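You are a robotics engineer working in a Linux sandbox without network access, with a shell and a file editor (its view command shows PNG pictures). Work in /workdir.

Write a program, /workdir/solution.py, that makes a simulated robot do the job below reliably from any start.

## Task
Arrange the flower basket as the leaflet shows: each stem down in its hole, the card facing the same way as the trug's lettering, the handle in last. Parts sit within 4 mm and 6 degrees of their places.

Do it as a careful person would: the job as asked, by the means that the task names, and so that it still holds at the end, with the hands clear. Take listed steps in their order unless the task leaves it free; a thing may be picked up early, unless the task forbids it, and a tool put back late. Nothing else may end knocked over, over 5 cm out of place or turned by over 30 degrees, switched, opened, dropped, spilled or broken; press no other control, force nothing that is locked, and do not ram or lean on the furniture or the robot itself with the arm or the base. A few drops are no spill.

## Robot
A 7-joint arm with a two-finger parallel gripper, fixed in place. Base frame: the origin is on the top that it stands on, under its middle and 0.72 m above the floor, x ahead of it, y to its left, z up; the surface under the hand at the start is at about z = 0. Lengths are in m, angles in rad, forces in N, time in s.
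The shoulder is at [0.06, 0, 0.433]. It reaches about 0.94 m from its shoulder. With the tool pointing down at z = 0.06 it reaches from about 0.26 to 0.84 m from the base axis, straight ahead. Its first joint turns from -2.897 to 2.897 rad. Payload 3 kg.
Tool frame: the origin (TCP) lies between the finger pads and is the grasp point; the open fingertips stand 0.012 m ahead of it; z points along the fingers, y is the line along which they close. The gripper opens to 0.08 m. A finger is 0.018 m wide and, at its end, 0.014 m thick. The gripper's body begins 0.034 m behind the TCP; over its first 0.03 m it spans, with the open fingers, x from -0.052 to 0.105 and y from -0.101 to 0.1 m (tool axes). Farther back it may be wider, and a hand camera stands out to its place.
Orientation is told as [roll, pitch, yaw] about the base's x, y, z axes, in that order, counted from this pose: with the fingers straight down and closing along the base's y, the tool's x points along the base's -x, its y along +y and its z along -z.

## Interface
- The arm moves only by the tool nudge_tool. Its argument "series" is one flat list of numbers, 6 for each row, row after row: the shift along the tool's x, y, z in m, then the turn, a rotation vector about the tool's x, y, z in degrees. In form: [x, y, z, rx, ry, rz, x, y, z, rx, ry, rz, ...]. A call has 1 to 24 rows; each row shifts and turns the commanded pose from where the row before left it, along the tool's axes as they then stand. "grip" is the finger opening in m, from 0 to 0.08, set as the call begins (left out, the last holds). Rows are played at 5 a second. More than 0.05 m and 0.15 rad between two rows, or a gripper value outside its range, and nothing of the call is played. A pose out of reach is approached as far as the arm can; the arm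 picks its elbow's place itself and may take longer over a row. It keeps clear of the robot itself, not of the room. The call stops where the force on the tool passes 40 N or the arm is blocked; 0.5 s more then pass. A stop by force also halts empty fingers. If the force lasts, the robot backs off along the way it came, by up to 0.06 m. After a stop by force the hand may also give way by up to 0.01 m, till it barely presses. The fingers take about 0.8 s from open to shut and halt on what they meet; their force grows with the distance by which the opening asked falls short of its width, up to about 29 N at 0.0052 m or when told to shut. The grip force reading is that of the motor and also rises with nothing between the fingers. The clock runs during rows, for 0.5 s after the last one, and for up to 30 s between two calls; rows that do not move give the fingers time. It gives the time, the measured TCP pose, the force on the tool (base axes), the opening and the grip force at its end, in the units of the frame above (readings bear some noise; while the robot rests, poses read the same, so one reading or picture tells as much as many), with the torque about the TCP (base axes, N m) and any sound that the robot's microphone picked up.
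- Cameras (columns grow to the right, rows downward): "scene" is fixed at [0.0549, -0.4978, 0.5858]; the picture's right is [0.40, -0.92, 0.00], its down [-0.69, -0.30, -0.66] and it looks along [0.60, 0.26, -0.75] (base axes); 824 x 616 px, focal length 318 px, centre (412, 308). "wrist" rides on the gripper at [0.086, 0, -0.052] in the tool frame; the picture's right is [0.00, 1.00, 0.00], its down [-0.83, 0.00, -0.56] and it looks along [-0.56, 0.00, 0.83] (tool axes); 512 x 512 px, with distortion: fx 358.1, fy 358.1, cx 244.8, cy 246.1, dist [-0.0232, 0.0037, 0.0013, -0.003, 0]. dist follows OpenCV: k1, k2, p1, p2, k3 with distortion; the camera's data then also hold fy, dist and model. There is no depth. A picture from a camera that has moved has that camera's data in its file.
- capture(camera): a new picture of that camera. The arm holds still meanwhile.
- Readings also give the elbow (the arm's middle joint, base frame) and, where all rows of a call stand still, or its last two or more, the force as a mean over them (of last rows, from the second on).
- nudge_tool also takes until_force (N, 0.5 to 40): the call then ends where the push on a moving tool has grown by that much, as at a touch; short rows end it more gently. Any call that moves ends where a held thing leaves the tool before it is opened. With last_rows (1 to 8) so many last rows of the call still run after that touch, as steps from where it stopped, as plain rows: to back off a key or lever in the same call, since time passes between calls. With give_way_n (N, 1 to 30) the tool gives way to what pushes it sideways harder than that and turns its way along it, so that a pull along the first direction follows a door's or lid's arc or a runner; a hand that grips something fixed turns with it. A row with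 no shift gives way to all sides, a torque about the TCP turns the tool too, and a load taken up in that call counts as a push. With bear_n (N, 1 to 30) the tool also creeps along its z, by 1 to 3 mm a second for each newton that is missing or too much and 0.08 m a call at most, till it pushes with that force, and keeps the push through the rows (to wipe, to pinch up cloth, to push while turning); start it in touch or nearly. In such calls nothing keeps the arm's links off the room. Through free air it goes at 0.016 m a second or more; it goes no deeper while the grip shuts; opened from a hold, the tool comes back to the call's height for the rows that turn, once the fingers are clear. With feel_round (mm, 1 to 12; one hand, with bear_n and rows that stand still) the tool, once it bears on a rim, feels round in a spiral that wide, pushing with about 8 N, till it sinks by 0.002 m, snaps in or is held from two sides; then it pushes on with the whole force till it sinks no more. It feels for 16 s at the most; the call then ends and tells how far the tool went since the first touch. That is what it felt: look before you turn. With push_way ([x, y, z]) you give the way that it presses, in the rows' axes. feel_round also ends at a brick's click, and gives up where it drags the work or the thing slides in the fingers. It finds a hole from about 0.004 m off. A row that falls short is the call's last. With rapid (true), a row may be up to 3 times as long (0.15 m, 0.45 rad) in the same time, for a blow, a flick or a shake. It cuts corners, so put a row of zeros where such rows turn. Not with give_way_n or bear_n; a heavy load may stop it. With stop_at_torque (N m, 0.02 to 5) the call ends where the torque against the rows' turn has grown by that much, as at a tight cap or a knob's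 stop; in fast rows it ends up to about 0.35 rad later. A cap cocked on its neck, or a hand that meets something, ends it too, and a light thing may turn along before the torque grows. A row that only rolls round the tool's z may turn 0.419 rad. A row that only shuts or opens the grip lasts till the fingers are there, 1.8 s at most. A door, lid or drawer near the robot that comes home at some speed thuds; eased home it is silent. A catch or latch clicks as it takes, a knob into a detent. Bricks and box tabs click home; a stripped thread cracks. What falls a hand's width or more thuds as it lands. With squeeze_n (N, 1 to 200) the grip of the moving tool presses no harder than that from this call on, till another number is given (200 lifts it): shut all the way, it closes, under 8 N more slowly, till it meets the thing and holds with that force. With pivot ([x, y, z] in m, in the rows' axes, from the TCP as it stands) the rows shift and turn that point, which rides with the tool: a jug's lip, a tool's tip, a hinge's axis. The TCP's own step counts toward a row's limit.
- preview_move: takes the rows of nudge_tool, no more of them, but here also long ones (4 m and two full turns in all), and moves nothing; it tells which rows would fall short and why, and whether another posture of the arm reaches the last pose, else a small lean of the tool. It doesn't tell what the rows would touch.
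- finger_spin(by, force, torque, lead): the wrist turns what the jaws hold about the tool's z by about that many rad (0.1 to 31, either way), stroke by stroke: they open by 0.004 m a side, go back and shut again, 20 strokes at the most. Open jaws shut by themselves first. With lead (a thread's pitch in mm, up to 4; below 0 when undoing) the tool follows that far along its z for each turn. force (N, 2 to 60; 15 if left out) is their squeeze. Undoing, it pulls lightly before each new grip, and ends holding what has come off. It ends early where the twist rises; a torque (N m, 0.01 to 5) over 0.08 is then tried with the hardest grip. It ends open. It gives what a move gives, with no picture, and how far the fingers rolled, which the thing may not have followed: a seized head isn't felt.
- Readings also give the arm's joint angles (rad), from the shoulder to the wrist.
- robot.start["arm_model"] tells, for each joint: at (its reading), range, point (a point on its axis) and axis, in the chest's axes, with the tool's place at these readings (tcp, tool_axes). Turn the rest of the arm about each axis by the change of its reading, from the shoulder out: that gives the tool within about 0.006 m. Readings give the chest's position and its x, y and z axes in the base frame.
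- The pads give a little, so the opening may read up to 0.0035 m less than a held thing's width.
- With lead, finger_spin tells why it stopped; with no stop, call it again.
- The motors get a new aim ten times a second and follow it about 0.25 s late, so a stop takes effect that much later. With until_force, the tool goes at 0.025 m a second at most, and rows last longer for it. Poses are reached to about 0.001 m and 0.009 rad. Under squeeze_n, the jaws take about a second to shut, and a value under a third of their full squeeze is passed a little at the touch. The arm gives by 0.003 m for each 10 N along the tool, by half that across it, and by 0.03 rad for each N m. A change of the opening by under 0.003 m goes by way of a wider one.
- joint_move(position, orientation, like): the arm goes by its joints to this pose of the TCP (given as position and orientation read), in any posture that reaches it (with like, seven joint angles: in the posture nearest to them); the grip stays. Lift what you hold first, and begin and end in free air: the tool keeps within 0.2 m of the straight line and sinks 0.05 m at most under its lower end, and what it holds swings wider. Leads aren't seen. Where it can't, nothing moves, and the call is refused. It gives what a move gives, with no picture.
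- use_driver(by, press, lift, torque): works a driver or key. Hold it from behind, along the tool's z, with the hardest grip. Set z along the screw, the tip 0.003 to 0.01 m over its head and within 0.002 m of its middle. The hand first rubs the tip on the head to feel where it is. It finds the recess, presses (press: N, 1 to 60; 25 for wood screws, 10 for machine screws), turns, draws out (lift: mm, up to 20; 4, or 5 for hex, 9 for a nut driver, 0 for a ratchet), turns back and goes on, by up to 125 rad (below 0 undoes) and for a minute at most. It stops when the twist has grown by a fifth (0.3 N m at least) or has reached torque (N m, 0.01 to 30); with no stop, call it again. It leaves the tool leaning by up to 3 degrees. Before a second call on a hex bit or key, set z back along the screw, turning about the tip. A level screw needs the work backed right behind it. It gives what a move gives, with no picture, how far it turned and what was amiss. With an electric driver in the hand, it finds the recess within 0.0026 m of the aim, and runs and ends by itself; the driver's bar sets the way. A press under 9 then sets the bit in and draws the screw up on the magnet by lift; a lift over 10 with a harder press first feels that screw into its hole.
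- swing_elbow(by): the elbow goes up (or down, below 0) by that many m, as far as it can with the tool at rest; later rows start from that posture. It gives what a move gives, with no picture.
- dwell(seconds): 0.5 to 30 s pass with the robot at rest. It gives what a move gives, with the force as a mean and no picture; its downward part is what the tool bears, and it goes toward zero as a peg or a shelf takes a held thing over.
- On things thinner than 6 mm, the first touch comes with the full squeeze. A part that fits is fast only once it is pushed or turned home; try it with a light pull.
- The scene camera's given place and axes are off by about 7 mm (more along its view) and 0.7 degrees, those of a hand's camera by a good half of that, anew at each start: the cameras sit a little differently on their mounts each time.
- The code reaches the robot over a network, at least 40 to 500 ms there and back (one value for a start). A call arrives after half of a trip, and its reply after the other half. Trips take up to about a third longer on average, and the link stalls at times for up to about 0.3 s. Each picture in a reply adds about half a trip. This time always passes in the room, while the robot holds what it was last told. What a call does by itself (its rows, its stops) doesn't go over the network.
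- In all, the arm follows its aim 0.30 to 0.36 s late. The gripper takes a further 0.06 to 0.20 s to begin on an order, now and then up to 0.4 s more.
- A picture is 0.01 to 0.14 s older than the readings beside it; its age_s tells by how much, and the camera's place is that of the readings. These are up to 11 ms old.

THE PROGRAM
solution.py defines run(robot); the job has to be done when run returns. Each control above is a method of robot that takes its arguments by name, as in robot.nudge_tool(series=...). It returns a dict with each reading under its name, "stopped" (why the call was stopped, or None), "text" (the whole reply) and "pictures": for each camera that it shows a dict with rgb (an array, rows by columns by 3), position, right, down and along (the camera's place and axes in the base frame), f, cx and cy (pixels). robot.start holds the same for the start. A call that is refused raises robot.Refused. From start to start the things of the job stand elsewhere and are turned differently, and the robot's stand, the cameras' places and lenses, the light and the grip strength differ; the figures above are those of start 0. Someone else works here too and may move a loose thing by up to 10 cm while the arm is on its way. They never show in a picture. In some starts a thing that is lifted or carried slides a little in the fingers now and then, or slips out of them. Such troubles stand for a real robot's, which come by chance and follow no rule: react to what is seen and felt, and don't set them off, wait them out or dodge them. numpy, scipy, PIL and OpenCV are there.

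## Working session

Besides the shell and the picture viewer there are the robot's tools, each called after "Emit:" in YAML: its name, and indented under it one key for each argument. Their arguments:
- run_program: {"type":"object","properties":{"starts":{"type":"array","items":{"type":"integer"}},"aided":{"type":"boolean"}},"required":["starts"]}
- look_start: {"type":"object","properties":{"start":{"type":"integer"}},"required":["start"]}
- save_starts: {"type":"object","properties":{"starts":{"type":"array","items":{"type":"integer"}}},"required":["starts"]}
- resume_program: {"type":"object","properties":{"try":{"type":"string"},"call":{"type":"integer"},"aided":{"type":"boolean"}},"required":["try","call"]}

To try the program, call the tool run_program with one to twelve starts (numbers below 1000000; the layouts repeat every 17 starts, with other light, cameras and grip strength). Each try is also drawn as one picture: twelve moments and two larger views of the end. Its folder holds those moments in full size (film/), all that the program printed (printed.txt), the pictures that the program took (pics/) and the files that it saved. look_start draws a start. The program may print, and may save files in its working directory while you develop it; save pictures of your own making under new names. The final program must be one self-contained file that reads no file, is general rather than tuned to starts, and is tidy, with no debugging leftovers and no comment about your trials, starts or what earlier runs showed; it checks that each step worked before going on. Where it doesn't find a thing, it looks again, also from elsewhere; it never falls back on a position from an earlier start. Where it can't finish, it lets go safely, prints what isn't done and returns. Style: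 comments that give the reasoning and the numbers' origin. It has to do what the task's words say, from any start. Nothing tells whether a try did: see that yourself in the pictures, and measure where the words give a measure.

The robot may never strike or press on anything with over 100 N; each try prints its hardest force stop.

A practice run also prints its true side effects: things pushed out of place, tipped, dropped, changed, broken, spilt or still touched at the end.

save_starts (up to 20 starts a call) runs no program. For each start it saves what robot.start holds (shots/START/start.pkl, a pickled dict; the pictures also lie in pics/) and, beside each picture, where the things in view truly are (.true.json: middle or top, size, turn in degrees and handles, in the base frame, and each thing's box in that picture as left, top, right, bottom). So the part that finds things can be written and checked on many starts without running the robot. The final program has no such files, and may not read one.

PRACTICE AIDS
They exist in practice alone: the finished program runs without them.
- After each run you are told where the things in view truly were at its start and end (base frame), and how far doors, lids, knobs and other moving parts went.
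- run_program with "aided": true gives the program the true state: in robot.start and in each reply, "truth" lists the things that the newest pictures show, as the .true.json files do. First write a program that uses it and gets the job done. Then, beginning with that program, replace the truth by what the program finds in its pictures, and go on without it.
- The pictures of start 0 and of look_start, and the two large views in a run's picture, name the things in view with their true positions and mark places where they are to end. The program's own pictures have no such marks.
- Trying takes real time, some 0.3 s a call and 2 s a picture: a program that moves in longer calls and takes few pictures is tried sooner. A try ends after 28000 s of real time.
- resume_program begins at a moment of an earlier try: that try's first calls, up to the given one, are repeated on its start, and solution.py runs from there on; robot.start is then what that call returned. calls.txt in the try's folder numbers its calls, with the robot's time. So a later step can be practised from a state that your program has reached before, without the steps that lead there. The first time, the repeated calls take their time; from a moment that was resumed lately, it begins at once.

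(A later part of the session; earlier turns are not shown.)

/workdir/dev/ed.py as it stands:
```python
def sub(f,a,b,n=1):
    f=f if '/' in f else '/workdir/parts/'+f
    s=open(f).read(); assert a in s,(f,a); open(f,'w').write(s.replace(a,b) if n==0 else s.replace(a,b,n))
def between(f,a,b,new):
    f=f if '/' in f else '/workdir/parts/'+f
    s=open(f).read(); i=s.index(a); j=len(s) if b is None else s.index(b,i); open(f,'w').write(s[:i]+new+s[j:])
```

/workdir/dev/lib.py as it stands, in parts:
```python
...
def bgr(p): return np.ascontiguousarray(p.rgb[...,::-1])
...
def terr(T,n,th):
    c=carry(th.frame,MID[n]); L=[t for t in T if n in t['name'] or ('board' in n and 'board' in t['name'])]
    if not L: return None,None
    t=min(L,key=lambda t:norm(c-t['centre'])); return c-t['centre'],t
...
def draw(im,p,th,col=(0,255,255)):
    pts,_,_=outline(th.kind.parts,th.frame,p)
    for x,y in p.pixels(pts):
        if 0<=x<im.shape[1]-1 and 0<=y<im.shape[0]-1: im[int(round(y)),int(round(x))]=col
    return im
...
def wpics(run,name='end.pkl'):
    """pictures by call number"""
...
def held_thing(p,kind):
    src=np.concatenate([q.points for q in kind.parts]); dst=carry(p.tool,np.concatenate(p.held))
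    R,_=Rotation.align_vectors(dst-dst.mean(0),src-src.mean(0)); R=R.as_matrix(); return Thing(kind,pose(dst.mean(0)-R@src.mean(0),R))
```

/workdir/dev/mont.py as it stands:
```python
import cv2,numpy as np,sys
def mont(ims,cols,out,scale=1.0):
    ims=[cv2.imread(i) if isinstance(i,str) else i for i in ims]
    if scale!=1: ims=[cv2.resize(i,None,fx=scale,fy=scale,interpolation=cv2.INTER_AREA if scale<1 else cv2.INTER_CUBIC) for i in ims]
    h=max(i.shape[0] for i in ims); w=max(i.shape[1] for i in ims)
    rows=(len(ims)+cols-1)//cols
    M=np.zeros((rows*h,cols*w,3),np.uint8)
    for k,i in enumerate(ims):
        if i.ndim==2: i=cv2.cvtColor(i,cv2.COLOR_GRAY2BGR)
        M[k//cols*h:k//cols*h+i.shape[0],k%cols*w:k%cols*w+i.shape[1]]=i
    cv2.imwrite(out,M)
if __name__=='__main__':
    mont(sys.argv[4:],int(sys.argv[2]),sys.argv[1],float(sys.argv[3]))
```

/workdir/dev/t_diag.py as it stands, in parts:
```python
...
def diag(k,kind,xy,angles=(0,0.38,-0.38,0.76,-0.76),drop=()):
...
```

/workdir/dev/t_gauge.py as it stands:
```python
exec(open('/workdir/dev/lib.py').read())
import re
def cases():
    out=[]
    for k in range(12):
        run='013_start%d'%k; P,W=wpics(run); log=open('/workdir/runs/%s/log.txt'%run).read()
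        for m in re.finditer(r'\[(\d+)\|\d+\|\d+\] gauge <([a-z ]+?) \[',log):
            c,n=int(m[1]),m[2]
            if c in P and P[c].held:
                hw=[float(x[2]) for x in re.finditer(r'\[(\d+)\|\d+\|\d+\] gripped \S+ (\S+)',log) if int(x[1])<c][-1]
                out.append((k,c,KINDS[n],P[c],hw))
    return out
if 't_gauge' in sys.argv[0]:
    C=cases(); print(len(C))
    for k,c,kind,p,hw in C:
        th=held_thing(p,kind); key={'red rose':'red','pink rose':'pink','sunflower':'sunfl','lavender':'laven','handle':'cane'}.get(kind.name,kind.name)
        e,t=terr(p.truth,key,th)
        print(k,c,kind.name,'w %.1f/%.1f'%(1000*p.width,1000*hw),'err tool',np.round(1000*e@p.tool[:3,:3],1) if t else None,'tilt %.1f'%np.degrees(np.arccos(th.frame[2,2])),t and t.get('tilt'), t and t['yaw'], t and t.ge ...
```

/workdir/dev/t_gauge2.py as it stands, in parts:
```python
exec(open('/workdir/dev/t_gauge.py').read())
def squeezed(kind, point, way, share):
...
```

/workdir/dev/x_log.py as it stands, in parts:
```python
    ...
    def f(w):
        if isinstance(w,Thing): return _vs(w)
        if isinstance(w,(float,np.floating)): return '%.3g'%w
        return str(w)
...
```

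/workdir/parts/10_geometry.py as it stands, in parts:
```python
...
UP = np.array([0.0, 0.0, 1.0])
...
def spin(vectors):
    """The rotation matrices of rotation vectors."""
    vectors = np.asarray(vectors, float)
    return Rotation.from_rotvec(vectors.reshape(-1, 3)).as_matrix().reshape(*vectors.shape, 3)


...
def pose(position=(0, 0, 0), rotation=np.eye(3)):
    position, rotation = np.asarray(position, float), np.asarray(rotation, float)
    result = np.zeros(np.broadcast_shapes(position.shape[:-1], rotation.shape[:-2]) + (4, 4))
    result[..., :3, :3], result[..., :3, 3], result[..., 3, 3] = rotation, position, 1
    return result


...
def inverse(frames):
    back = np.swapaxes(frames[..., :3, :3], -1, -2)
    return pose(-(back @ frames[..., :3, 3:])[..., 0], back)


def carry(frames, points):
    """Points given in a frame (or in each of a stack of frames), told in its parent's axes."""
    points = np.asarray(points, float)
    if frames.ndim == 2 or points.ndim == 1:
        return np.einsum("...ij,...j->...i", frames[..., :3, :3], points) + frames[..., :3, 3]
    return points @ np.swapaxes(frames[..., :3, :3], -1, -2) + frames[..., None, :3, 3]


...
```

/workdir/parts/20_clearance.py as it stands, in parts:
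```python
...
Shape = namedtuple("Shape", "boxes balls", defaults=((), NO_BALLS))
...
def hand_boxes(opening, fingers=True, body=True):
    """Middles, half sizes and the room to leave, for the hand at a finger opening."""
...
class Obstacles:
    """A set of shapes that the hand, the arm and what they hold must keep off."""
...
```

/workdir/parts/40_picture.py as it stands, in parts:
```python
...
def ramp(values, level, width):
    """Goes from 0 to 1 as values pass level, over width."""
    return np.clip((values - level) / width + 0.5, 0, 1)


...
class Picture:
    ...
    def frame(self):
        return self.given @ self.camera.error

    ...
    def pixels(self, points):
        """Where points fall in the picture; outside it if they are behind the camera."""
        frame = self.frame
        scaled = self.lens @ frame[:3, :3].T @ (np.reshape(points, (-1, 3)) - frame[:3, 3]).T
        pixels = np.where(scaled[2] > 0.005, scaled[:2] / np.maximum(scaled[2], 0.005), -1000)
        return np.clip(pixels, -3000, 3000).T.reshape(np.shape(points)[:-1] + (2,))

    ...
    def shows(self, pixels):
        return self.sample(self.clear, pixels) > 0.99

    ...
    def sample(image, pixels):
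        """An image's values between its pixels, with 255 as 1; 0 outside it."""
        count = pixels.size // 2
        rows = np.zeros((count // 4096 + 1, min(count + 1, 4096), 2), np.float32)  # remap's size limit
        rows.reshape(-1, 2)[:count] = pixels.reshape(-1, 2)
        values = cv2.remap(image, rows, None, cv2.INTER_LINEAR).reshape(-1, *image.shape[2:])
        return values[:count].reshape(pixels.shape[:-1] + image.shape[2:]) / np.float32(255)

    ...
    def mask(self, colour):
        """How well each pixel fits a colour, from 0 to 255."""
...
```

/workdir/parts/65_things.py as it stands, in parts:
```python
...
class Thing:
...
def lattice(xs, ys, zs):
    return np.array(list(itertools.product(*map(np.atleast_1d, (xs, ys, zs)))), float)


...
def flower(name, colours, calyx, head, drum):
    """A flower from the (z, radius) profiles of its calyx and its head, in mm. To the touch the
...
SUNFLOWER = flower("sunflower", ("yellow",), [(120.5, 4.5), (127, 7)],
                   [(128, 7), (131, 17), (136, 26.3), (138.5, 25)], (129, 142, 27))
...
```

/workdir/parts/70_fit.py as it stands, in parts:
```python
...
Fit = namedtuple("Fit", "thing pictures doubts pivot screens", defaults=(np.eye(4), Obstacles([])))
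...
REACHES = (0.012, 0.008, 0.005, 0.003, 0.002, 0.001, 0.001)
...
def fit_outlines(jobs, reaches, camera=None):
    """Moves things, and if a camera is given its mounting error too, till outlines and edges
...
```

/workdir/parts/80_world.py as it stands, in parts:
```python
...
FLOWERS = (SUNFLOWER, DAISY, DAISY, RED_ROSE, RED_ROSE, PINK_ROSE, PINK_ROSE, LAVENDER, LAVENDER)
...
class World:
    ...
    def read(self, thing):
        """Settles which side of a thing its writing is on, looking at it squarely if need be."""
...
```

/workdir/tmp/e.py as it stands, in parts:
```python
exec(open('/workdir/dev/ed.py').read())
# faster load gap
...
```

View /workdir/tmp/a.png

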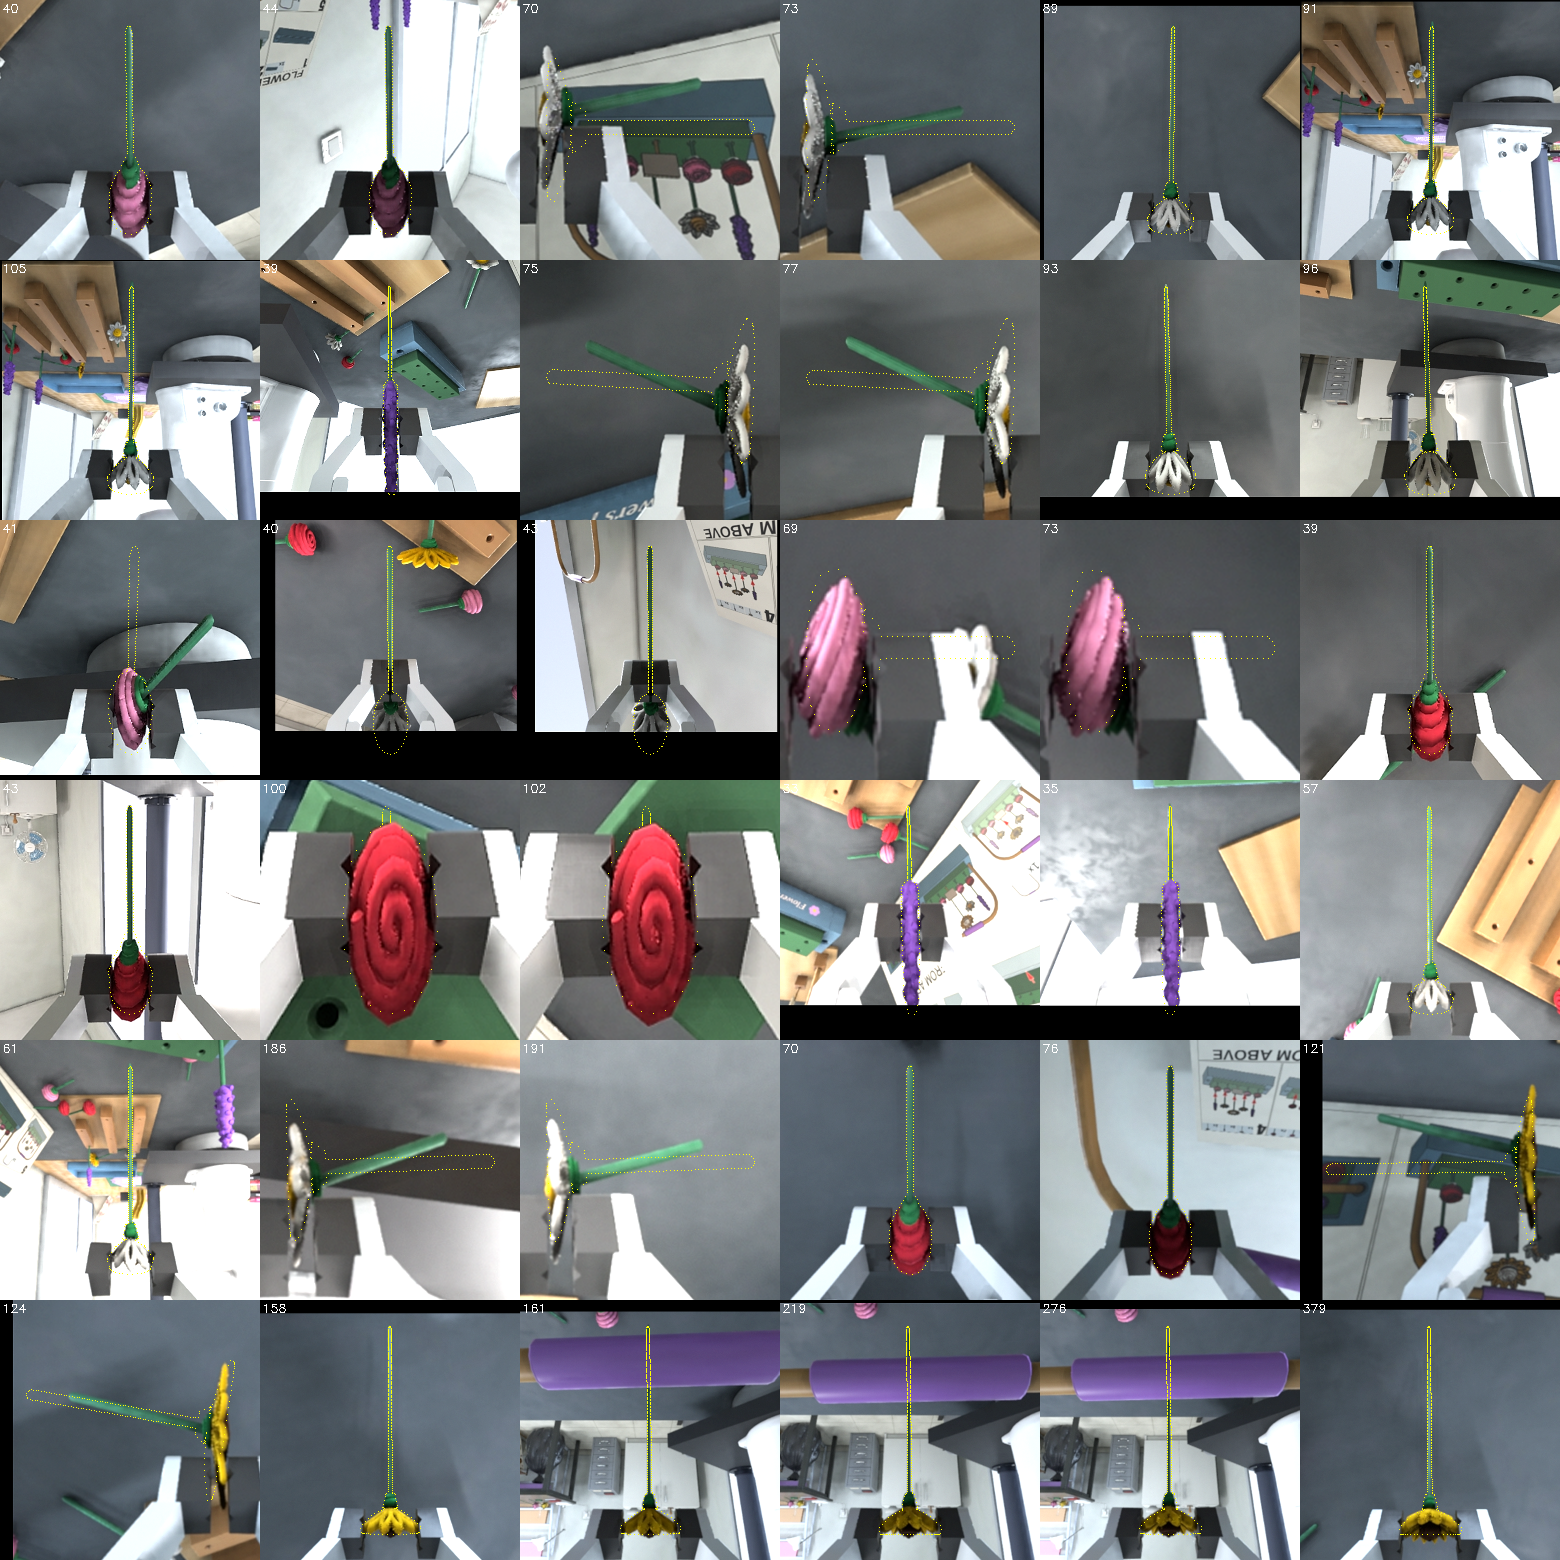

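```bash
cd /workdir; export OMP_NUM_THREADS=1
sed -i "s/^if 't_gauge' in sys.argv\[0\]/if 't_gauge.py' in sys.argv[0]/" dev/t_gauge.py
cat > tmp/g.py <<'E'
exec(open('/workdir/dev/lib.py').read())
P,W=wpics('013_start11'); ims=[]
for c in (158,161,219,276,379):
    p=P[c]; th=held_thing(p,SUNFLOWER); own=inverse(p.tool)@th.frame
    e,t=terr(p.truth,'sunfl',th)
    print(c,'tip',own[:3,3],'axis',own[:3,2],'tip px',p.pixels(th.frame[:3,3]),'true mid in tool',carry(inverse(p.tool),t['centre']),'model mid',carry(own,(0,0,.071)))
    ims.append(draw(bgr(p),p,th)[:,150:350])
cv2.imwrite('/workdir/tmp/a.png',cv2.resize(np.hstack(ims),None,fx=1.6,fy=1.6,interpolation=cv2.INTER_CUBIC))
E
python3 tmp/g.py
```

```text
158 tip [ 0.0775 -0.      0.1161] axis [-0.5736  0.     -0.8192] tip px [243.9528  26.3726] true mid in tool [0.0375 0.0003 0.0593] model mid [ 0.0368 -0.      0.0579]
161 tip [0.0776 0.0011 0.1161] axis [-0.5737 -0.0036 -0.8191] tip px [247.9746  27.3655] true mid in tool [0.0377 0.     0.0597] model mid [0.0368 0.0008 0.0579]
219 tip [0.0776 0.0011 0.1161] axis [-0.5737 -0.0036 -0.8191] tip px [247.8788  28.4394] true mid in tool [0.0325 0.0007 0.0624] model mid [0.0368 0.0008 0.0579]
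276 tip [0.0776 0.0011 0.1161] axis [-0.5737 -0.0036 -0.8191] tip px [248.2484  27.2596] true mid in tool [0.0311 0.0003 0.0628] model mid [0.0368 0.0008 0.0579]
379 tip [0.0776 0.0011 0.1161] axis [-0.5737 -0.0036 -0.8191] tip px [246.7878  25.2892] true mid in tool [0.0255 0.0001 0.0659] model mid [0.0368 0.0008 0.0579]
```

View /workdir/tmp/a.png

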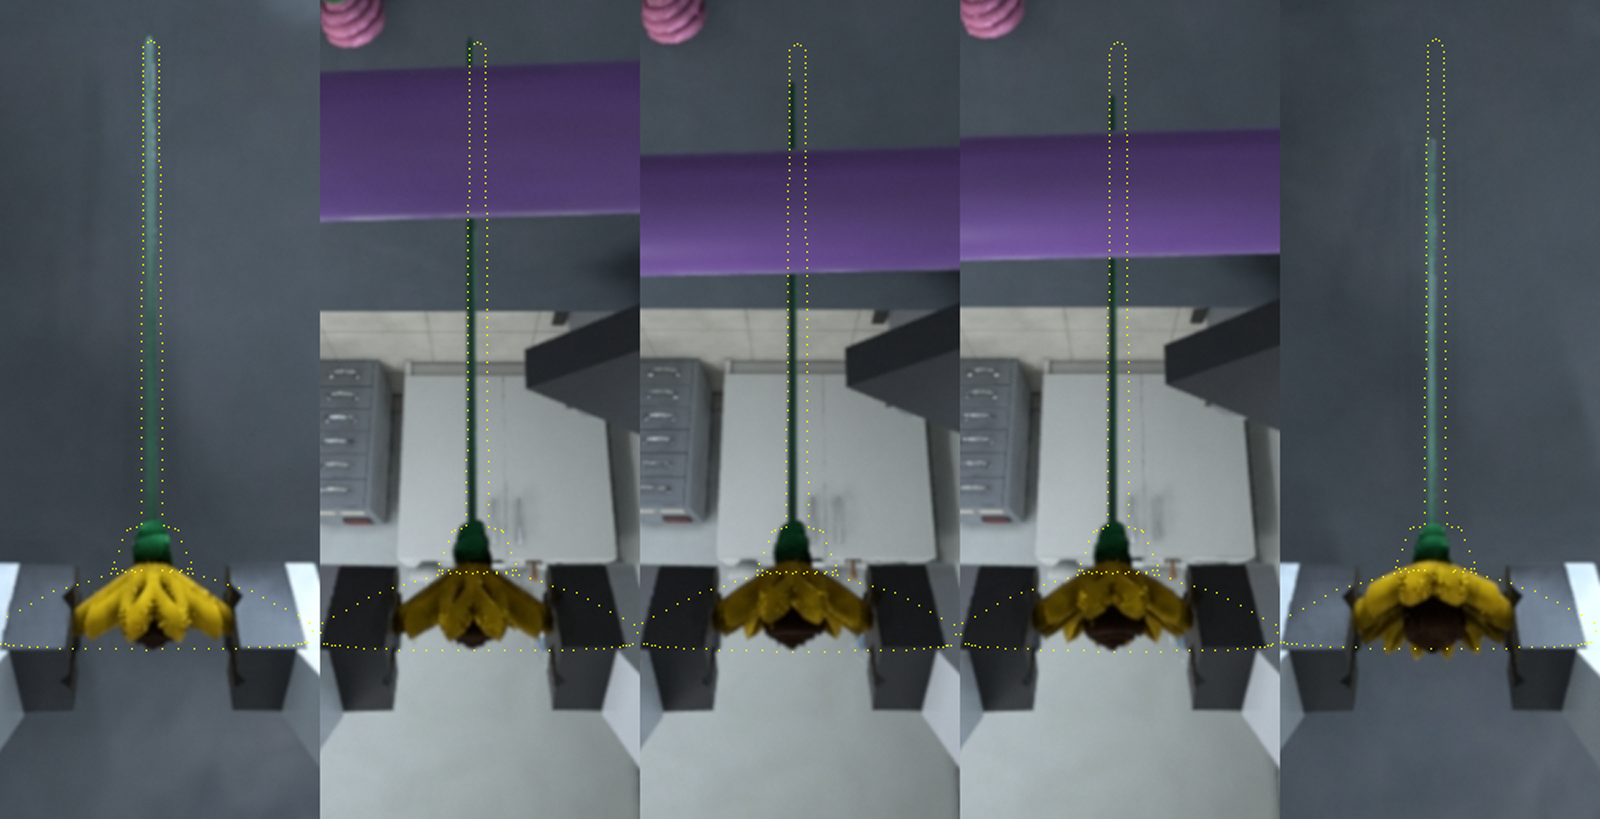

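```bash
cd /workdir; export OMP_NUM_THREADS=1
cat > dev/t_gauge3.py <<'E'
exec(open('/workdir/dev/t_gauge.py').read())
from scipy.optimize import least_squares
def squeezed(kind, pivot):
    flatten = pivot @ np.diag([1, 0.55, 1, 1]) @ inverse(pivot)
    return replace(kind, parts=[part._replace(points=carry(flatten, part.points)) for part in kind.parts])

def stem_ends(thing, side, picture):
    kind=thing.kind
    neck = kind.parts[0].points[:, 2].max()
    zs, ys = np.arange(-0.04, neck + 0.012, 0.00025), np.linspace(-0.005, 0.005, 41)
    points = carry(thing.frame, zs[:, None] * UP)
    pixels = picture.pixels(points[:, None] + ys[:, None] * side)
    green, head = (picture.sample(picture.mask(part.colour), pixels) for part in kind.parts[:2])
    middle, flank, beside = (green[:, (np.abs(ys) >= low) & (np.abs(ys) < high)].mean(1) for low, high in ((0, 0.0007), (0.0016, 0.0024), (0.004, 1)))
    thick = np.maximum(flank, head[:, 18:23].mean(1)) if kind.name=='lavender' else flank
    tip = np.cumsum(0.5 - middle).argmax()
    base = np.cumsum((0.5 - thick) * (zs > neck - 0.012)).argmax()
    return zs, tip, base, points, green, middle, flank, beside, picture.sample(picture.rgb,pixels)
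C=[c for c in cases() if c[2] in FLOWERS and c[4] not in (0.013,0.018)]; ims=[]
for k,c,kind,p,hw in C:
    p.clear[:]=255
    th=held_thing(p,kind); key={'red rose':'red','pink rose':'pink','sunflower':'sunfl','lavender':'laven'}.get(kind.name,kind.name)
    grasp=inverse(th.frame)@p.tool
    point=np.mean(kind.drum[:2])*UP if hw>0.005 else grasp[2,3]*UP
    pivot=pose(point,grasp[:3,:3])
    middles, halves, _ = hand_boxes(p.width, body=False)
    fingers = Obstacles([Shape(list(zip(p.tool @ pose(middles), halves)))])
    t=Thing(squeezed(kind,pivot),th.frame)
    m,=fit_outlines([Fit(t,[p],(1e-5, 0.0005, 1e-5, 0.03, 1e-5, 0.03),pivot,fingers)],REACHES[2:])
    zs,tip,base,points,green,middle,flank,beside,rgb=stem_ends(t,p.tool[:3,1],p)
    neck=kind.parts[0].points[:,2].max()
    seen=p.pixels(points[[tip,base]]); ends=np.array([[0,0,0],[0,0,neck]]); f0=t.frame
    def moved(s): return f0@pivot@pose((s[0],0,s[1]),spin((0,s[2],0)))@inverse(pivot)
    def mis(s): return np.concatenate([(p.pixels(carry(moved(s),ends))-seen)[:,1]/(2,3),s/(0.002,0.002,0.05)])
    r=least_squares(mis,np.zeros(3),x_scale=(0.002,0.002,0.05)); t.frame=moved(r.x)
    e0,tr=terr(p.truth,key,th); e,tr=terr(p.truth,key,t)
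    print(k,c,kind.name[:5],'found %.2f tip %.1f neck %.1f beside %.2f'%(m.found,1000*zs[tip],1000*(zs[base]-neck),beside[max(tip-40,0):tip+40].mean()),'before',np.round(1000*e0@p.tool[:3,:3],1),'after',np.round(1000*e@p.tool[:3,:3],1),'dtilt %.1f'%(np.degrees(np.arccos(t.frame[2,2]))-tr['tilt']),np.round(r.x*(1000,1000,57.3),1),'%.1f'%r.cost)
    im=np.zeros((720,84,3),np.uint8); im[:len(zs),:41]=np.clip(rgb[...,::-1]*300,0,255); im[:len(zs),41:82]=(green*255)[...,None]; im[[tip,base],:5]=(0,0,255); im[[tip,base],41:46]=(0,0,255); im[:,82:]=255
    cv2.putText(im,str(c),(2,700),0,0.5,(255,255,255)); ims.append(im)
cv2.imwrite('/workdir/tmp/a.png',np.hstack(ims))
E
python3 dev/t_gauge3.py
```

```text
0 40 pink  found 0.83 tip 0.3 neck -0.7 beside 0.00 before [1.1 0.2 0.3] after [ 0.6 -0.4  1.4] dtilt -1.6 [-0.5  0.8 -0.5] 0.2
0 44 pink  found 0.81 tip 0.5 neck 0.5 beside 0.00 before [ 0.4  0.2 -0.3] after [-0.1 -0.4 -0.5] dtilt -0.5 [-0.5 -0.1  0. ] 0.0
0 89 daisy found 0.77 tip -2.2 neck -1.5 beside 0.00 before [-1.7  0.6 -1.8] after [-0.4  0.5 -1.2] dtilt 0.4 [1.  0.9 0.5] 0.3
0 91 daisy found 0.73 tip -5.0 neck 12.0 beside 0.00 before [-2.1  0.7 -2.2] after [ -2.1  -0.2 -16.3] dtilt 6.4 [-4.1 -9.3  7.6] 18.6
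0 105 daisy found 0.75 tip -4.2 neck 12.0 beside 0.00 before [-1.6  0.4 -2.1] after [ -1.8  -0.3 -15.9] dtilt 6.2 [-4.2 -9.3  7.2] 18.3
1 39 laven found 0.90 tip -0.7 neck 1.5 beside 0.00 before [ 0.6 -0.6  0.4] after [ 0.5 -0.5 -0.8] dtilt 0.4 [-0.7 -1.   0.8] 0.3
2 93 daisy found 0.83 tip -0.5 neck -1.2 beside 0.00 before [-0.3  0.6 -2.4] after [ 0.1 -0.2 -1.3] dtilt -0.1 [ 0.6  1.  -0.3] 0.2
2 96 daisy found 0.69 tip -31.0 neck 12.0 beside 0.53 before [ 0.   1.  -1.9] after [ 10.1  -0.1 -22. ] dtilt 15.0 [  0.5 -11.1  15.9] 32.5
4 41 pink  found 0.10 tip 58.5 neck 12.0 beside 0.50 before [  8.5 -17.5  -0.5] after [  4.6 -17.5 -13.6] dtilt 22.6 [-0.1  0.6 30.5] 60.5
7 40 daisy found 0.97 tip 0.0 neck 1.5 beside 0.00 before [-0.1  0.2  0. ] after [ 0.1  0.9 -0.8] dtilt -0.3 [ 0.2 -0.9 -0.4] 0.2
7 43 daisy found 0.92 tip 0.0 neck 1.8 beside 0.00 before [ 0.3 -0.5 -0.1] after [ 0.5  0.3 -1. ] dtilt -0.5 [ 0.3 -1.1 -0.5] 0.2
9 39 red r found 0.80 tip -0.7 neck 0.0 beside 0.00 before [-0.7 -0.5  0.5] after [ 0.2 -0.8 -0.1] dtilt 0.7 [ 0.8 -0.3  0.6] 0.2
9 43 red r found 0.74 tip 0.0 neck 0.8 beside 0.00 before [-0.8  0.4  1.1] after [-0.5  0.   0.2] dtilt 0.6 [ 0.2 -0.7  0.5] 0.1
9 100 red r found 0.34 tip 58.3 neck 11.8 beside 0.00 before [2.2 3.3 5.7] after [-5.   3.4 -1.4] dtilt 10.4 [ -0.7  -0.7 -19.6] 28.2
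9 102 red r found 0.35 tip -40.0 neck 11.8 beside 0.69 before [2.1 3.  5.1] after [5.2 3.  2.4] dtilt -1.7 [-1.6 -5.3 11.6] 17.7
10 33 laven found 0.63 tip 5.5 neck -1.0 beside 0.00 before [ 0.5  0.1 -0.2] after [-0.3  0.2  0.7] dtilt 0.3 [ 0.5  0.9 -1.7] 0.4
10 35 laven found 0.78 tip 13.5 neck -1.0 beside 0.00 before [-0.5  0.  -0.4] after [-2.8  0.2  0.9] dtilt 3.0 [ 0.7  1.4 -3.9] 1.6
10 57 daisy found 0.71 tip -2.7 neck -1.2 beside 0.00 before [-0.9 -0.2 -0.4] after [ 0.6 -0.  -0.3] dtilt 1.1 [1.  0.6 0.9] 0.2
10 61 daisy found 0.74 tip -3.5 neck 12.0 beside 0.05 before [-1.4 -0.1 -0.1] after [ -1.8   0.8 -13.6] dtilt 6.4 [-4.3 -9.   7.3] 18.3
11 70 red r found 0.93 tip -0.5 neck -1.2 beside 0.00 before [ 0.3  0.  -0.2] after [ 0.5 -0.3  0.8] dtilt -0.1 [ 0.2  0.8 -0.4] 0.1
11 76 red r found 0.82 tip 1.0 neck 1.0 beside 0.00 before [1.  1.1 0.5] after [0.1 0.9 0.1] dtilt 0.5 [-0.9 -0.3  0.2] 0.1
11 158 sunfl found 0.77 tip 11.8 neck -1.7 beside 0.00 before [-0.7 -0.3 -1.4] after [-4.3 -0.5  2.9] dtilt -4.3 [ 0.5  1.6 -4.3] 1.6
11 161 sunfl found 0.42 tip 53.5 neck 12.0 beside 0.00 before [-0.8  0.8 -1.8] after [-27.5  -0.1   0.6] dtilt 18.4 [ -8.   -6.6 -18.5] 35.7
11 219 sunfl found 0.33 tip 67.5 neck 12.0 beside 0.00 before [ 4.4  0.1 -4.5] after [-31.8  -0.6   0.8] dtilt 22.0 [ -8.2  -5.8 -26.9] 58.5
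11 276 sunfl found 0.31 tip 64.0 neck 12.0 beside 0.00 before [ 5.8  0.5 -4.9] after [-27.9  -0.3  -0.3] dtilt 17.6 [ -8.2  -6.  -24.6] 51.6
11 379 sunfl found 0.52 tip 35.8 neck 12.0 beside 0.00 before [11.3  0.7 -8. ] after [ -5.3   0.2 -10. ] dtilt 2.2 [-7.4 -7.4 -9.5] 20.9
```

View /workdir/tmp/a.png

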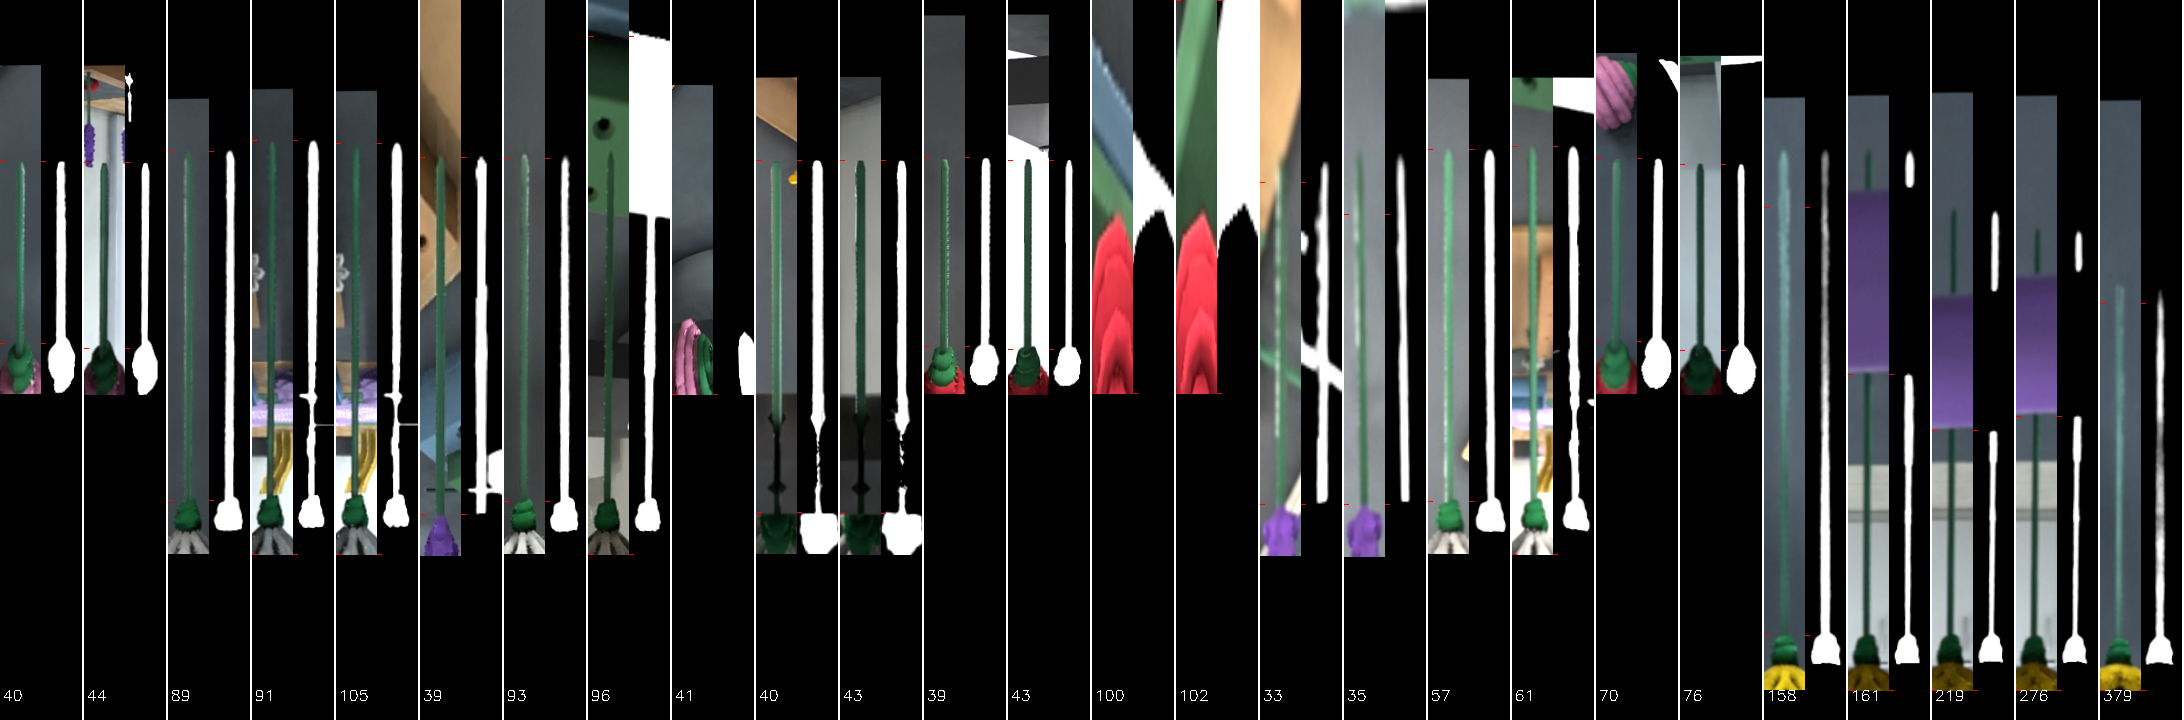

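```bash
cd /workdir; export OMP_NUM_THREADS=1
cat > dev/t_gauge3.py <<'E'
exec(open('/workdir/dev/t_gauge.py').read())
from scipy.optimize import least_squares
def squeezed(kind, pivot):
    flatten = pivot @ np.diag([1, 0.55, 1, 1]) @ inverse(pivot)
    return replace(kind, parts=[part._replace(points=carry(flatten, part.points)) for part in kind.parts])

def stem_ends(flower, side, picture):
    stalk, head = flower.kind.parts[:2]
    neck, zs = stalk.points[:, 2].max(), np.arange(-0.05, 0.14, 0.00025)
    points = carry(flower.frame, zs[:, None] * UP)
    pixels = picture.pixels(points[:, None] + np.linspace(-0.003, 0.003, 13)[:, None] * side)
    shade = ndimage.uniform_filter(np.sqrt(picture.sample(picture.rgb, pixels)), (5, 2, 1))
    contrast = ((shade[:, 6] - shade[:, 1]) * (shade[:, 6] - shade[:, 12])).sum(1)
    thin = ramp(np.sqrt(np.maximum(contrast, 0)), 0.035, 0.03)
    thick = np.maximum(picture.sample(picture.mask("green"), pixels[:, [2, 10]]).mean(1),
                       picture.sample(picture.mask(head.colour), pixels[:, 6]))
    found = []
    for z, signs, long, off in ((0, thin, 32, 0.05), (neck, thick, 16, 0.012)):
        rise = ndimage.correlate1d(signs, np.repeat([-1, 0, 1], (long, 1, long)) / long)
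        rise *= ndimage.minimum_filter1d(picture.shows(pixels[:, 6]), long) * np.maximum(1 - ((zs - z) / off) ** 2, 0) ** 0.5
        found.append((z, zs[rise.argmax()]-z, rise.max(), pixels[rise.argmax(), 6]))
    return found, thin, thick, picture.sample(picture.rgb,pixels)
C=[c for c in cases() if c[2] in FLOWERS and c[4] not in (0.013,0.018)]; ims=[]
for k,c,kind,p,hw in C:
    p.clear[:]=255
    th=held_thing(p,kind); key={'red rose':'red','pink rose':'pink','sunflower':'sunfl','lavender':'laven'}.get(kind.name,kind.name)
    grasp=inverse(th.frame)@p.tool
    point=np.mean(kind.drum[:2])*UP if hw>0.005 else grasp[2,3]*UP
    pivot=pose(point,grasp[:3,:3])
    middles, halves, _ = hand_boxes(p.width, body=False)
    fingers = Obstacles([Shape(list(zip(p.tool @ pose(middles), halves)))])
    t=Thing(squeezed(kind,pivot),th.frame)
    m,=fit_outlines([Fit(t,[p],(1e-5, 0.0005, 1e-5, 0.03, 1e-5, 0.03),pivot,fingers)],REACHES[2:])
    F,thin,thick,rgb=stem_ends(t,p.tool[:3,1],p); f0=t.frame
    ends=np.array([f[0]*UP for f in F]); seen=np.array([f[3] for f in F]); w=np.array([f[2]>0.55 for f in F])/(2,4)
    def moved(s): return f0@pivot@pose((s[0],0,s[1]),spin((0,s[2],0)))@inverse(pivot)
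    def mis(s): return np.concatenate([(p.pixels(carry(moved(s),ends))-seen)[:,1]*w,s/(0.002,0.002,0.05)])
    r=least_squares(mis,np.zeros(3),x_scale=(0.002,0.002,0.05)); t.frame=moved(r.x)
    e0,tr=terr(p.truth,key,th); e,tr=terr(p.truth,key,t)
    print(k,c,kind.name[:5],'found %.2f tip %.1f (%.2f) neck %.1f (%.2f)'%(m.found,1000*F[0][1],F[0][2],1000*F[1][1],F[1][2]),'before',np.round(1000*e0@p.tool[:3,:3],1),'after',np.round(1000*e@p.tool[:3,:3],1),'dtilt %.1f'%(np.degrees(np.arccos(t.frame[2,2]))-tr['tilt']),np.round(r.x*(1000,1000,57.3),1),'%.1f'%r.cost)
    im=np.zeros((800,60,3),np.uint8); im[:760,:26]=np.repeat(np.clip(rgb[...,::-1]*300,0,255),2,1); im[:760,28:40]=(thin*255)[:,None,None]; im[:760,42:54]=(thick*255)[:,None,None]; im[:,58:]=(255,0,0)
    cv2.putText(im,str(c),(2,790),0,0.5,(255,255,255)); ims.append(im)
cv2.imwrite('/workdir/tmp/a.png',np.hstack(ims))
E
python3 dev/t_gauge3.py
```

```text
0 40 pink  found 0.83 tip 0.3 (1.00) neck -0.7 (0.91) before [1.1 0.2 0.3] after [ 0.6 -0.4  1.2] dtilt -1.5 [-0.4  0.7 -0.4] 0.2
0 44 pink  found 0.81 tip -8.7 (0.98) neck 0.7 (0.95) before [ 0.4  0.2 -0.3] after [ 9.9 -0.5 -7.6] dtilt 3.3 [ 9.1 -5.3  4.2] 19.5
0 89 daisy found 0.77 tip -2.0 (0.99) neck -1.2 (0.93) before [-1.7  0.6 -1.8] after [-0.6  0.5 -1.4] dtilt 0.5 [0.8 0.6 0.5] 0.2
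0 91 daisy found 0.73 tip -4.7 (1.00) neck -0.5 (0.78) before [-2.1  0.7 -2.2] after [ 0.1 -0.3 -3.6] dtilt 1.1 [ 0.9 -0.   2.3] 0.4
0 105 daisy found 0.75 tip -4.0 (0.99) neck -1.0 (0.85) before [-1.6  0.4 -2.1] after [ 0.4 -0.4 -2.8] dtilt 0.7 [1.  0.3 1.7] 0.3
1 39 laven found 0.90 tip -0.5 (1.00) neck 1.5 (0.99) before [ 0.6 -0.6  0.4] after [ 0.5 -0.5 -0.6] dtilt 0.3 [-0.6 -0.8  0.6] 0.2
2 93 daisy found 0.83 tip -2.0 (1.00) neck -1.2 (0.93) before [-0.3  0.6 -2.4] after [ 0.8 -0.2 -1.8] dtilt 0.7 [0.7 0.8 0.5] 0.2
2 96 daisy found 0.69 tip -0.5 (0.73) neck -0.5 (0.90) before [ 0.   1.  -1.9] after [ 0.3 -0.4 -1.5] dtilt 0.0 [0.2 0.3 0. ] 0.0
4 41 pink  found 0.10 tip 36.3 (0.45) neck -6.7 (0.81) before [  8.5 -17.5  -0.5] after [ 10.6 -17.5   2.9] dtilt -9.5 [ 2.2  2.6 -1.5] 1.8
7 40 daisy found 0.97 tip 0.0 (0.78) neck 1.8 (0.99) before [-0.1  0.2  0. ] after [ 0.1  0.9 -0.8] dtilt -0.3 [ 0.2 -1.  -0.4] 0.2
7 43 daisy found 0.92 tip -0.5 (1.00) neck 1.7 (0.96) before [ 0.3 -0.5 -0.1] after [ 1.   0.3 -1. ] dtilt -0.5 [ 0.8 -1.1 -0.5] 0.3
9 39 red r found 0.80 tip -0.5 (1.00) neck 0.0 (0.99) before [-0.7 -0.5  0.5] after [-0.1 -0.8  0.2] dtilt 0.4 [ 0.5 -0.2  0.3] 0.1
9 43 red r found 0.74 tip -0.7 (0.80) neck 1.0 (0.94) before [-0.8  0.4  1.1] after [ 0.3  0.  -0.3] dtilt 1.0 [ 0.9 -1.   1. ] 0.5
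9 100 red r found 0.34 tip -26.2 (0.57) neck -96.5 (0.00) before [2.2 3.3 5.7] after [4.9 3.4 8. ] dtilt 14.4 [1.2 1.3 3.7] 1.3
9 102 red r found 0.35 tip 11.8 (0.58) neck -96.5 (0.00) before [2.1 3.  5.1] after [0.7 3.  3.8] dtilt -10.7 [-0.6 -0.8 -2.1] 0.4
10 33 laven found 0.63 tip 11.5 (0.97) neck -0.7 (0.99) before [ 0.5  0.1 -0.2] after [-1.6  0.2  0.7] dtilt 1.7 [ 0.3  0.9 -3.1] 1.0
10 35 laven found 0.78 tip -1.0 (0.94) neck -0.8 (0.99) before [-0.5  0.  -0.4] after [-0.2  0.2 -0.1] dtilt -0.9 [0.2 0.3 0.1] 0.0
10 57 daisy found 0.71 tip -3.0 (0.99) neck -1.2 (0.88) before [-0.9 -0.2 -0.4] after [ 0.7 -0.  -0.5] dtilt 1.3 [1.  0.5 1.1] 0.2
10 61 daisy found 0.74 tip -3.5 (0.99) neck -0.8 (0.72) before [-1.4 -0.1 -0.1] after [ 0.3  0.9 -0.8] dtilt 0.8 [0.8 0.2 1.6] 0.3
11 70 red r found 0.93 tip -0.2 (0.96) neck -1.2 (0.96) before [ 0.3  0.  -0.2] after [ 0.2 -0.3  0.8] dtilt -0.1 [-0.   0.8 -0.3] 0.2
11 76 red r found 0.82 tip 0.3 (1.00) neck 1.0 (0.96) before [1.  1.1 0.5] after [ 0.9  0.9 -0.3] dtilt 0.5 [-0.1 -0.6  0.3] 0.1
11 158 sunfl found 0.77 tip -3.0 (1.00) neck -1.7 (0.96) before [-0.7 -0.3 -1.4] after [ 0.6 -0.5 -0.8] dtilt 0.4 [1.  0.9 0.4] 0.3
11 161 sunfl found 0.42 tip -3.2 (0.99) neck -0.0 (0.78) before [-0.8  0.8 -1.8] after [ 0.2 -0.3 -2.5] dtilt 1.3 [ 0.1 -0.1  1. ] 0.1
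11 219 sunfl found 0.33 tip 12.0 (0.97) neck -0.8 (0.76) before [ 4.4  0.1 -4.5] after [ 0.3 -0.8 -1.1] dtilt -0.7 [-0.2  0.9 -4.1] 1.2
11 276 sunfl found 0.31 tip 16.8 (0.93) neck -0.8 (0.66) before [ 5.8  0.5 -4.9] after [-0.1 -0.5 -0.4] dtilt -1.2 [-0.4  1.  -5.8] 2.3
11 379 sunfl found 0.52 tip 30.8 (0.78) neck -0.5 (0.96) before [11.3  0.7 -8. ] after [-0.7  0.2 -0.4] dtilt 0.6 [ -1.1   1.4 -11.2] 8.5
```

```bash
cd /workdir; export OMP_NUM_THREADS=1
python3 - <<'E'
exec(open('/workdir/dev/ed.py').read())
f='/workdir/dev/t_gauge3.py'
between(f,"    shade = ndimage","    thick =",'''    red, green, blue = np.log(ndimage.uniform_filter(picture.sample(picture.rgb, pixels), (7, 2, 1)) + 0.02).T
    tint = green - (red + blue) / 2
    thin = ramp(tint[6] - np.maximum(tint[1], tint[12]), 0.045, 0.05)
''')
between(f,"    def moved(s)","    e0,tr=",'''    S=lattice(np.arange(-0.008,0.0081,0.0004),np.arange(-0.5,0.5,0.002),0)
    frames=f0@pivot@pose(S[:,:1]*grasp[2,:3],spin(S[:,1:2]*(0,1,0)))@inverse(pivot)
    cost=(((p.pixels(carry(frames,ends))-seen)[...,1]*w)**2).sum(1)/2+2*np.log(1+(S[:,0]/0.003)**2)+1.5*np.log(1+(S[:,1]/0.015)**2)
    t.frame=frames[cost.argmin()]
''')
sub(f,"np.round(r.x*(1000,1000,57.3),1),'%.1f'%r.cost","np.round(S[cost.argmin(),:2]*(1000,57.3),1),'%.1f'%cost.min()")
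sub(f,"found.append((z,","found.append((z+0.0006*(z>0),")
E
python3 dev/t_gauge3.py
```

```text
0 40 pink  found 0.83 tip -0.2 (1.00) neck -0.7 (0.91) before [1.1 0.2 0.3] after [ 1.5 -0.4  0.4] dtilt -1.1 [-0.4  0. ] 0.4
0 44 pink  found 0.81 tip 0.3 (1.00) neck 0.7 (0.95) before [ 0.4  0.2 -0.3] after [-0.  -0.4 -0.5] dtilt -0.5 [0.4 0. ] 0.1
0 89 daisy found 0.77 tip -3.0 (0.99) neck -1.2 (0.93) before [-1.7  0.6 -1.8] after [-0.1  0.5 -0.5] dtilt 0.3 [-2.   0.3] 1.2
0 91 daisy found 0.73 tip -5.2 (0.99) neck -0.5 (0.78) before [-2.1  0.7 -2.2] after [ 0.2 -0.2 -2.3] dtilt 0.9 [-1.6  2.1] 3.7
0 105 daisy found 0.75 tip -5.0 (0.99) neck -1.0 (0.85) before [-1.6  0.4 -2.1] after [ 0.8 -0.3 -1.7] dtilt 0.6 [-2.   1.6] 3.3
1 39 laven found 0.90 tip -1.2 (0.99) neck 1.5 (0.99) before [ 0.6 -0.6  0.4] after [ 0.8 -0.5  0.3] dtilt -0.1 [0.  0.2] 0.4
2 93 daisy found 0.83 tip -1.7 (0.99) neck -1.2 (0.93) before [-0.3  0.6 -2.4] after [ 0.7 -0.3 -1.1] dtilt 0.2 [-1.6  0. ] 0.6
2 96 daisy found 0.69 tip 13.5 (0.95) neck -0.5 (0.90) before [ 0.   1.  -1.9] after [-6.2 -0.4  2.7] dtilt 8.4 [-0.8 -9.4] 7.5
4 41 pink  found 0.10 tip -50.0 (0.00) neck -6.7 (0.81) before [  8.5 -17.5  -0.5] after [ 14.9 -17.5  -0.5] dtilt -8.0 [-6.4  0. ] 3.7
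7 40 daisy found 0.97 tip -0.5 (1.00) neck 1.8 (0.99) before [-0.1  0.2  0. ] after [0.3 0.9 0.2] dtilt 0.1 [-0.4  0. ] 0.6
7 43 daisy found 0.92 tip -0.2 (1.00) neck 1.7 (0.96) before [ 0.3 -0.5 -0.1] after [ 0.3  0.3 -0.1] dtilt -0.9 [0. 0.] 0.5
9 39 red r found 0.80 tip -1.0 (1.00) neck 0.0 (0.99) before [-0.7 -0.5  0.5] after [ 0.  -0.8  0.8] dtilt 0.1 [-0.8  0. ] 0.2
9 43 red r found 0.74 tip -0.2 (0.99) neck 1.0 (0.94) before [-0.8  0.4  1.1] after [-0.8  0.   1.1] dtilt 0.3 [0. 0.] 0.2
9 100 red r found 0.34 tip 23.0 (0.03) neck -96.5 (0.00) before [2.2 3.3 5.7] after [2.2 3.4 5.8] dtilt 11.7 [0. 0.] 0.0
9 102 red r found 0.35 tip 22.5 (0.07) neck -96.5 (0.00) before [2.1 3.  5.1] after [2.1 3.  5.1] dtilt -12.8 [0. 0.] 0.0
10 33 laven found 0.63 tip 5.8 (0.71) neck -0.7 (0.99) before [ 0.5  0.1 -0.2] after [-0.1  0.2 -0.2] dtilt -0.5 [ 0.  -0.8] 2.0
10 35 laven found 0.78 tip 0.8 (0.83) neck -0.8 (0.99) before [-0.5  0.  -0.4] after [-0.6  0.2  0. ] dtilt -0.8 [-0.4 -0.1] 0.3
10 57 daisy found 0.71 tip -3.2 (0.99) neck -1.2 (0.88) before [-0.9 -0.2 -0.4] after [ 0.7 -0.   0.8] dtilt 0.7 [-2.   0.5] 1.4
10 61 daisy found 0.74 tip -4.0 (0.99) neck -0.8 (0.72) before [-1.4 -0.1 -0.1] after [0.5 0.9 0.8] dtilt 0.2 [-2.   0.9] 2.4
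11 70 red r found 0.93 tip -0.7 (1.00) neck -1.2 (0.96) before [ 0.3  0.  -0.2] after [ 1.  -0.3  0. ] dtilt 0.2 [-0.8  0. ] 0.6
11 76 red r found 0.82 tip 0.8 (1.00) neck 1.0 (0.96) before [1.  1.1 0.5] after [0.2 0.9 0.3] dtilt 0.4 [0.8 0. ] 0.2
11 158 sunfl found 0.77 tip -3.2 (0.98) neck -1.7 (0.96) before [-0.7 -0.3 -1.4] after [ 0.6 -0.5  0.1] dtilt 0.2 [-2.   0.2] 1.0
11 161 sunfl found 0.42 tip -3.0 (0.98) neck -0.0 (0.78) before [-0.8  0.8 -1.8] after [ 0.  -0.3 -1.4] dtilt 0.9 [-0.8  0.5] 0.8
11 219 sunfl found 0.33 tip 12.5 (0.95) neck -0.8 (0.76) before [ 4.4  0.1 -4.5] after [ 0.5 -0.8 -1. ] dtilt -0.2 [-0.8 -4.6] 5.5
11 276 sunfl found 0.31 tip 17.3 (0.92) neck -0.8 (0.66) before [ 5.8  0.5 -4.9] after [ 0.1 -0.5 -0.5] dtilt -0.6 [-0.8 -6.4] 6.5
11 379 sunfl found 0.52 tip 31.3 (0.76) neck -0.5 (0.96) before [11.3  0.7 -8. ] after [-0.3  0.2 -0.2] dtilt -0.8 [ -1.2 -12.5] 8.5
```

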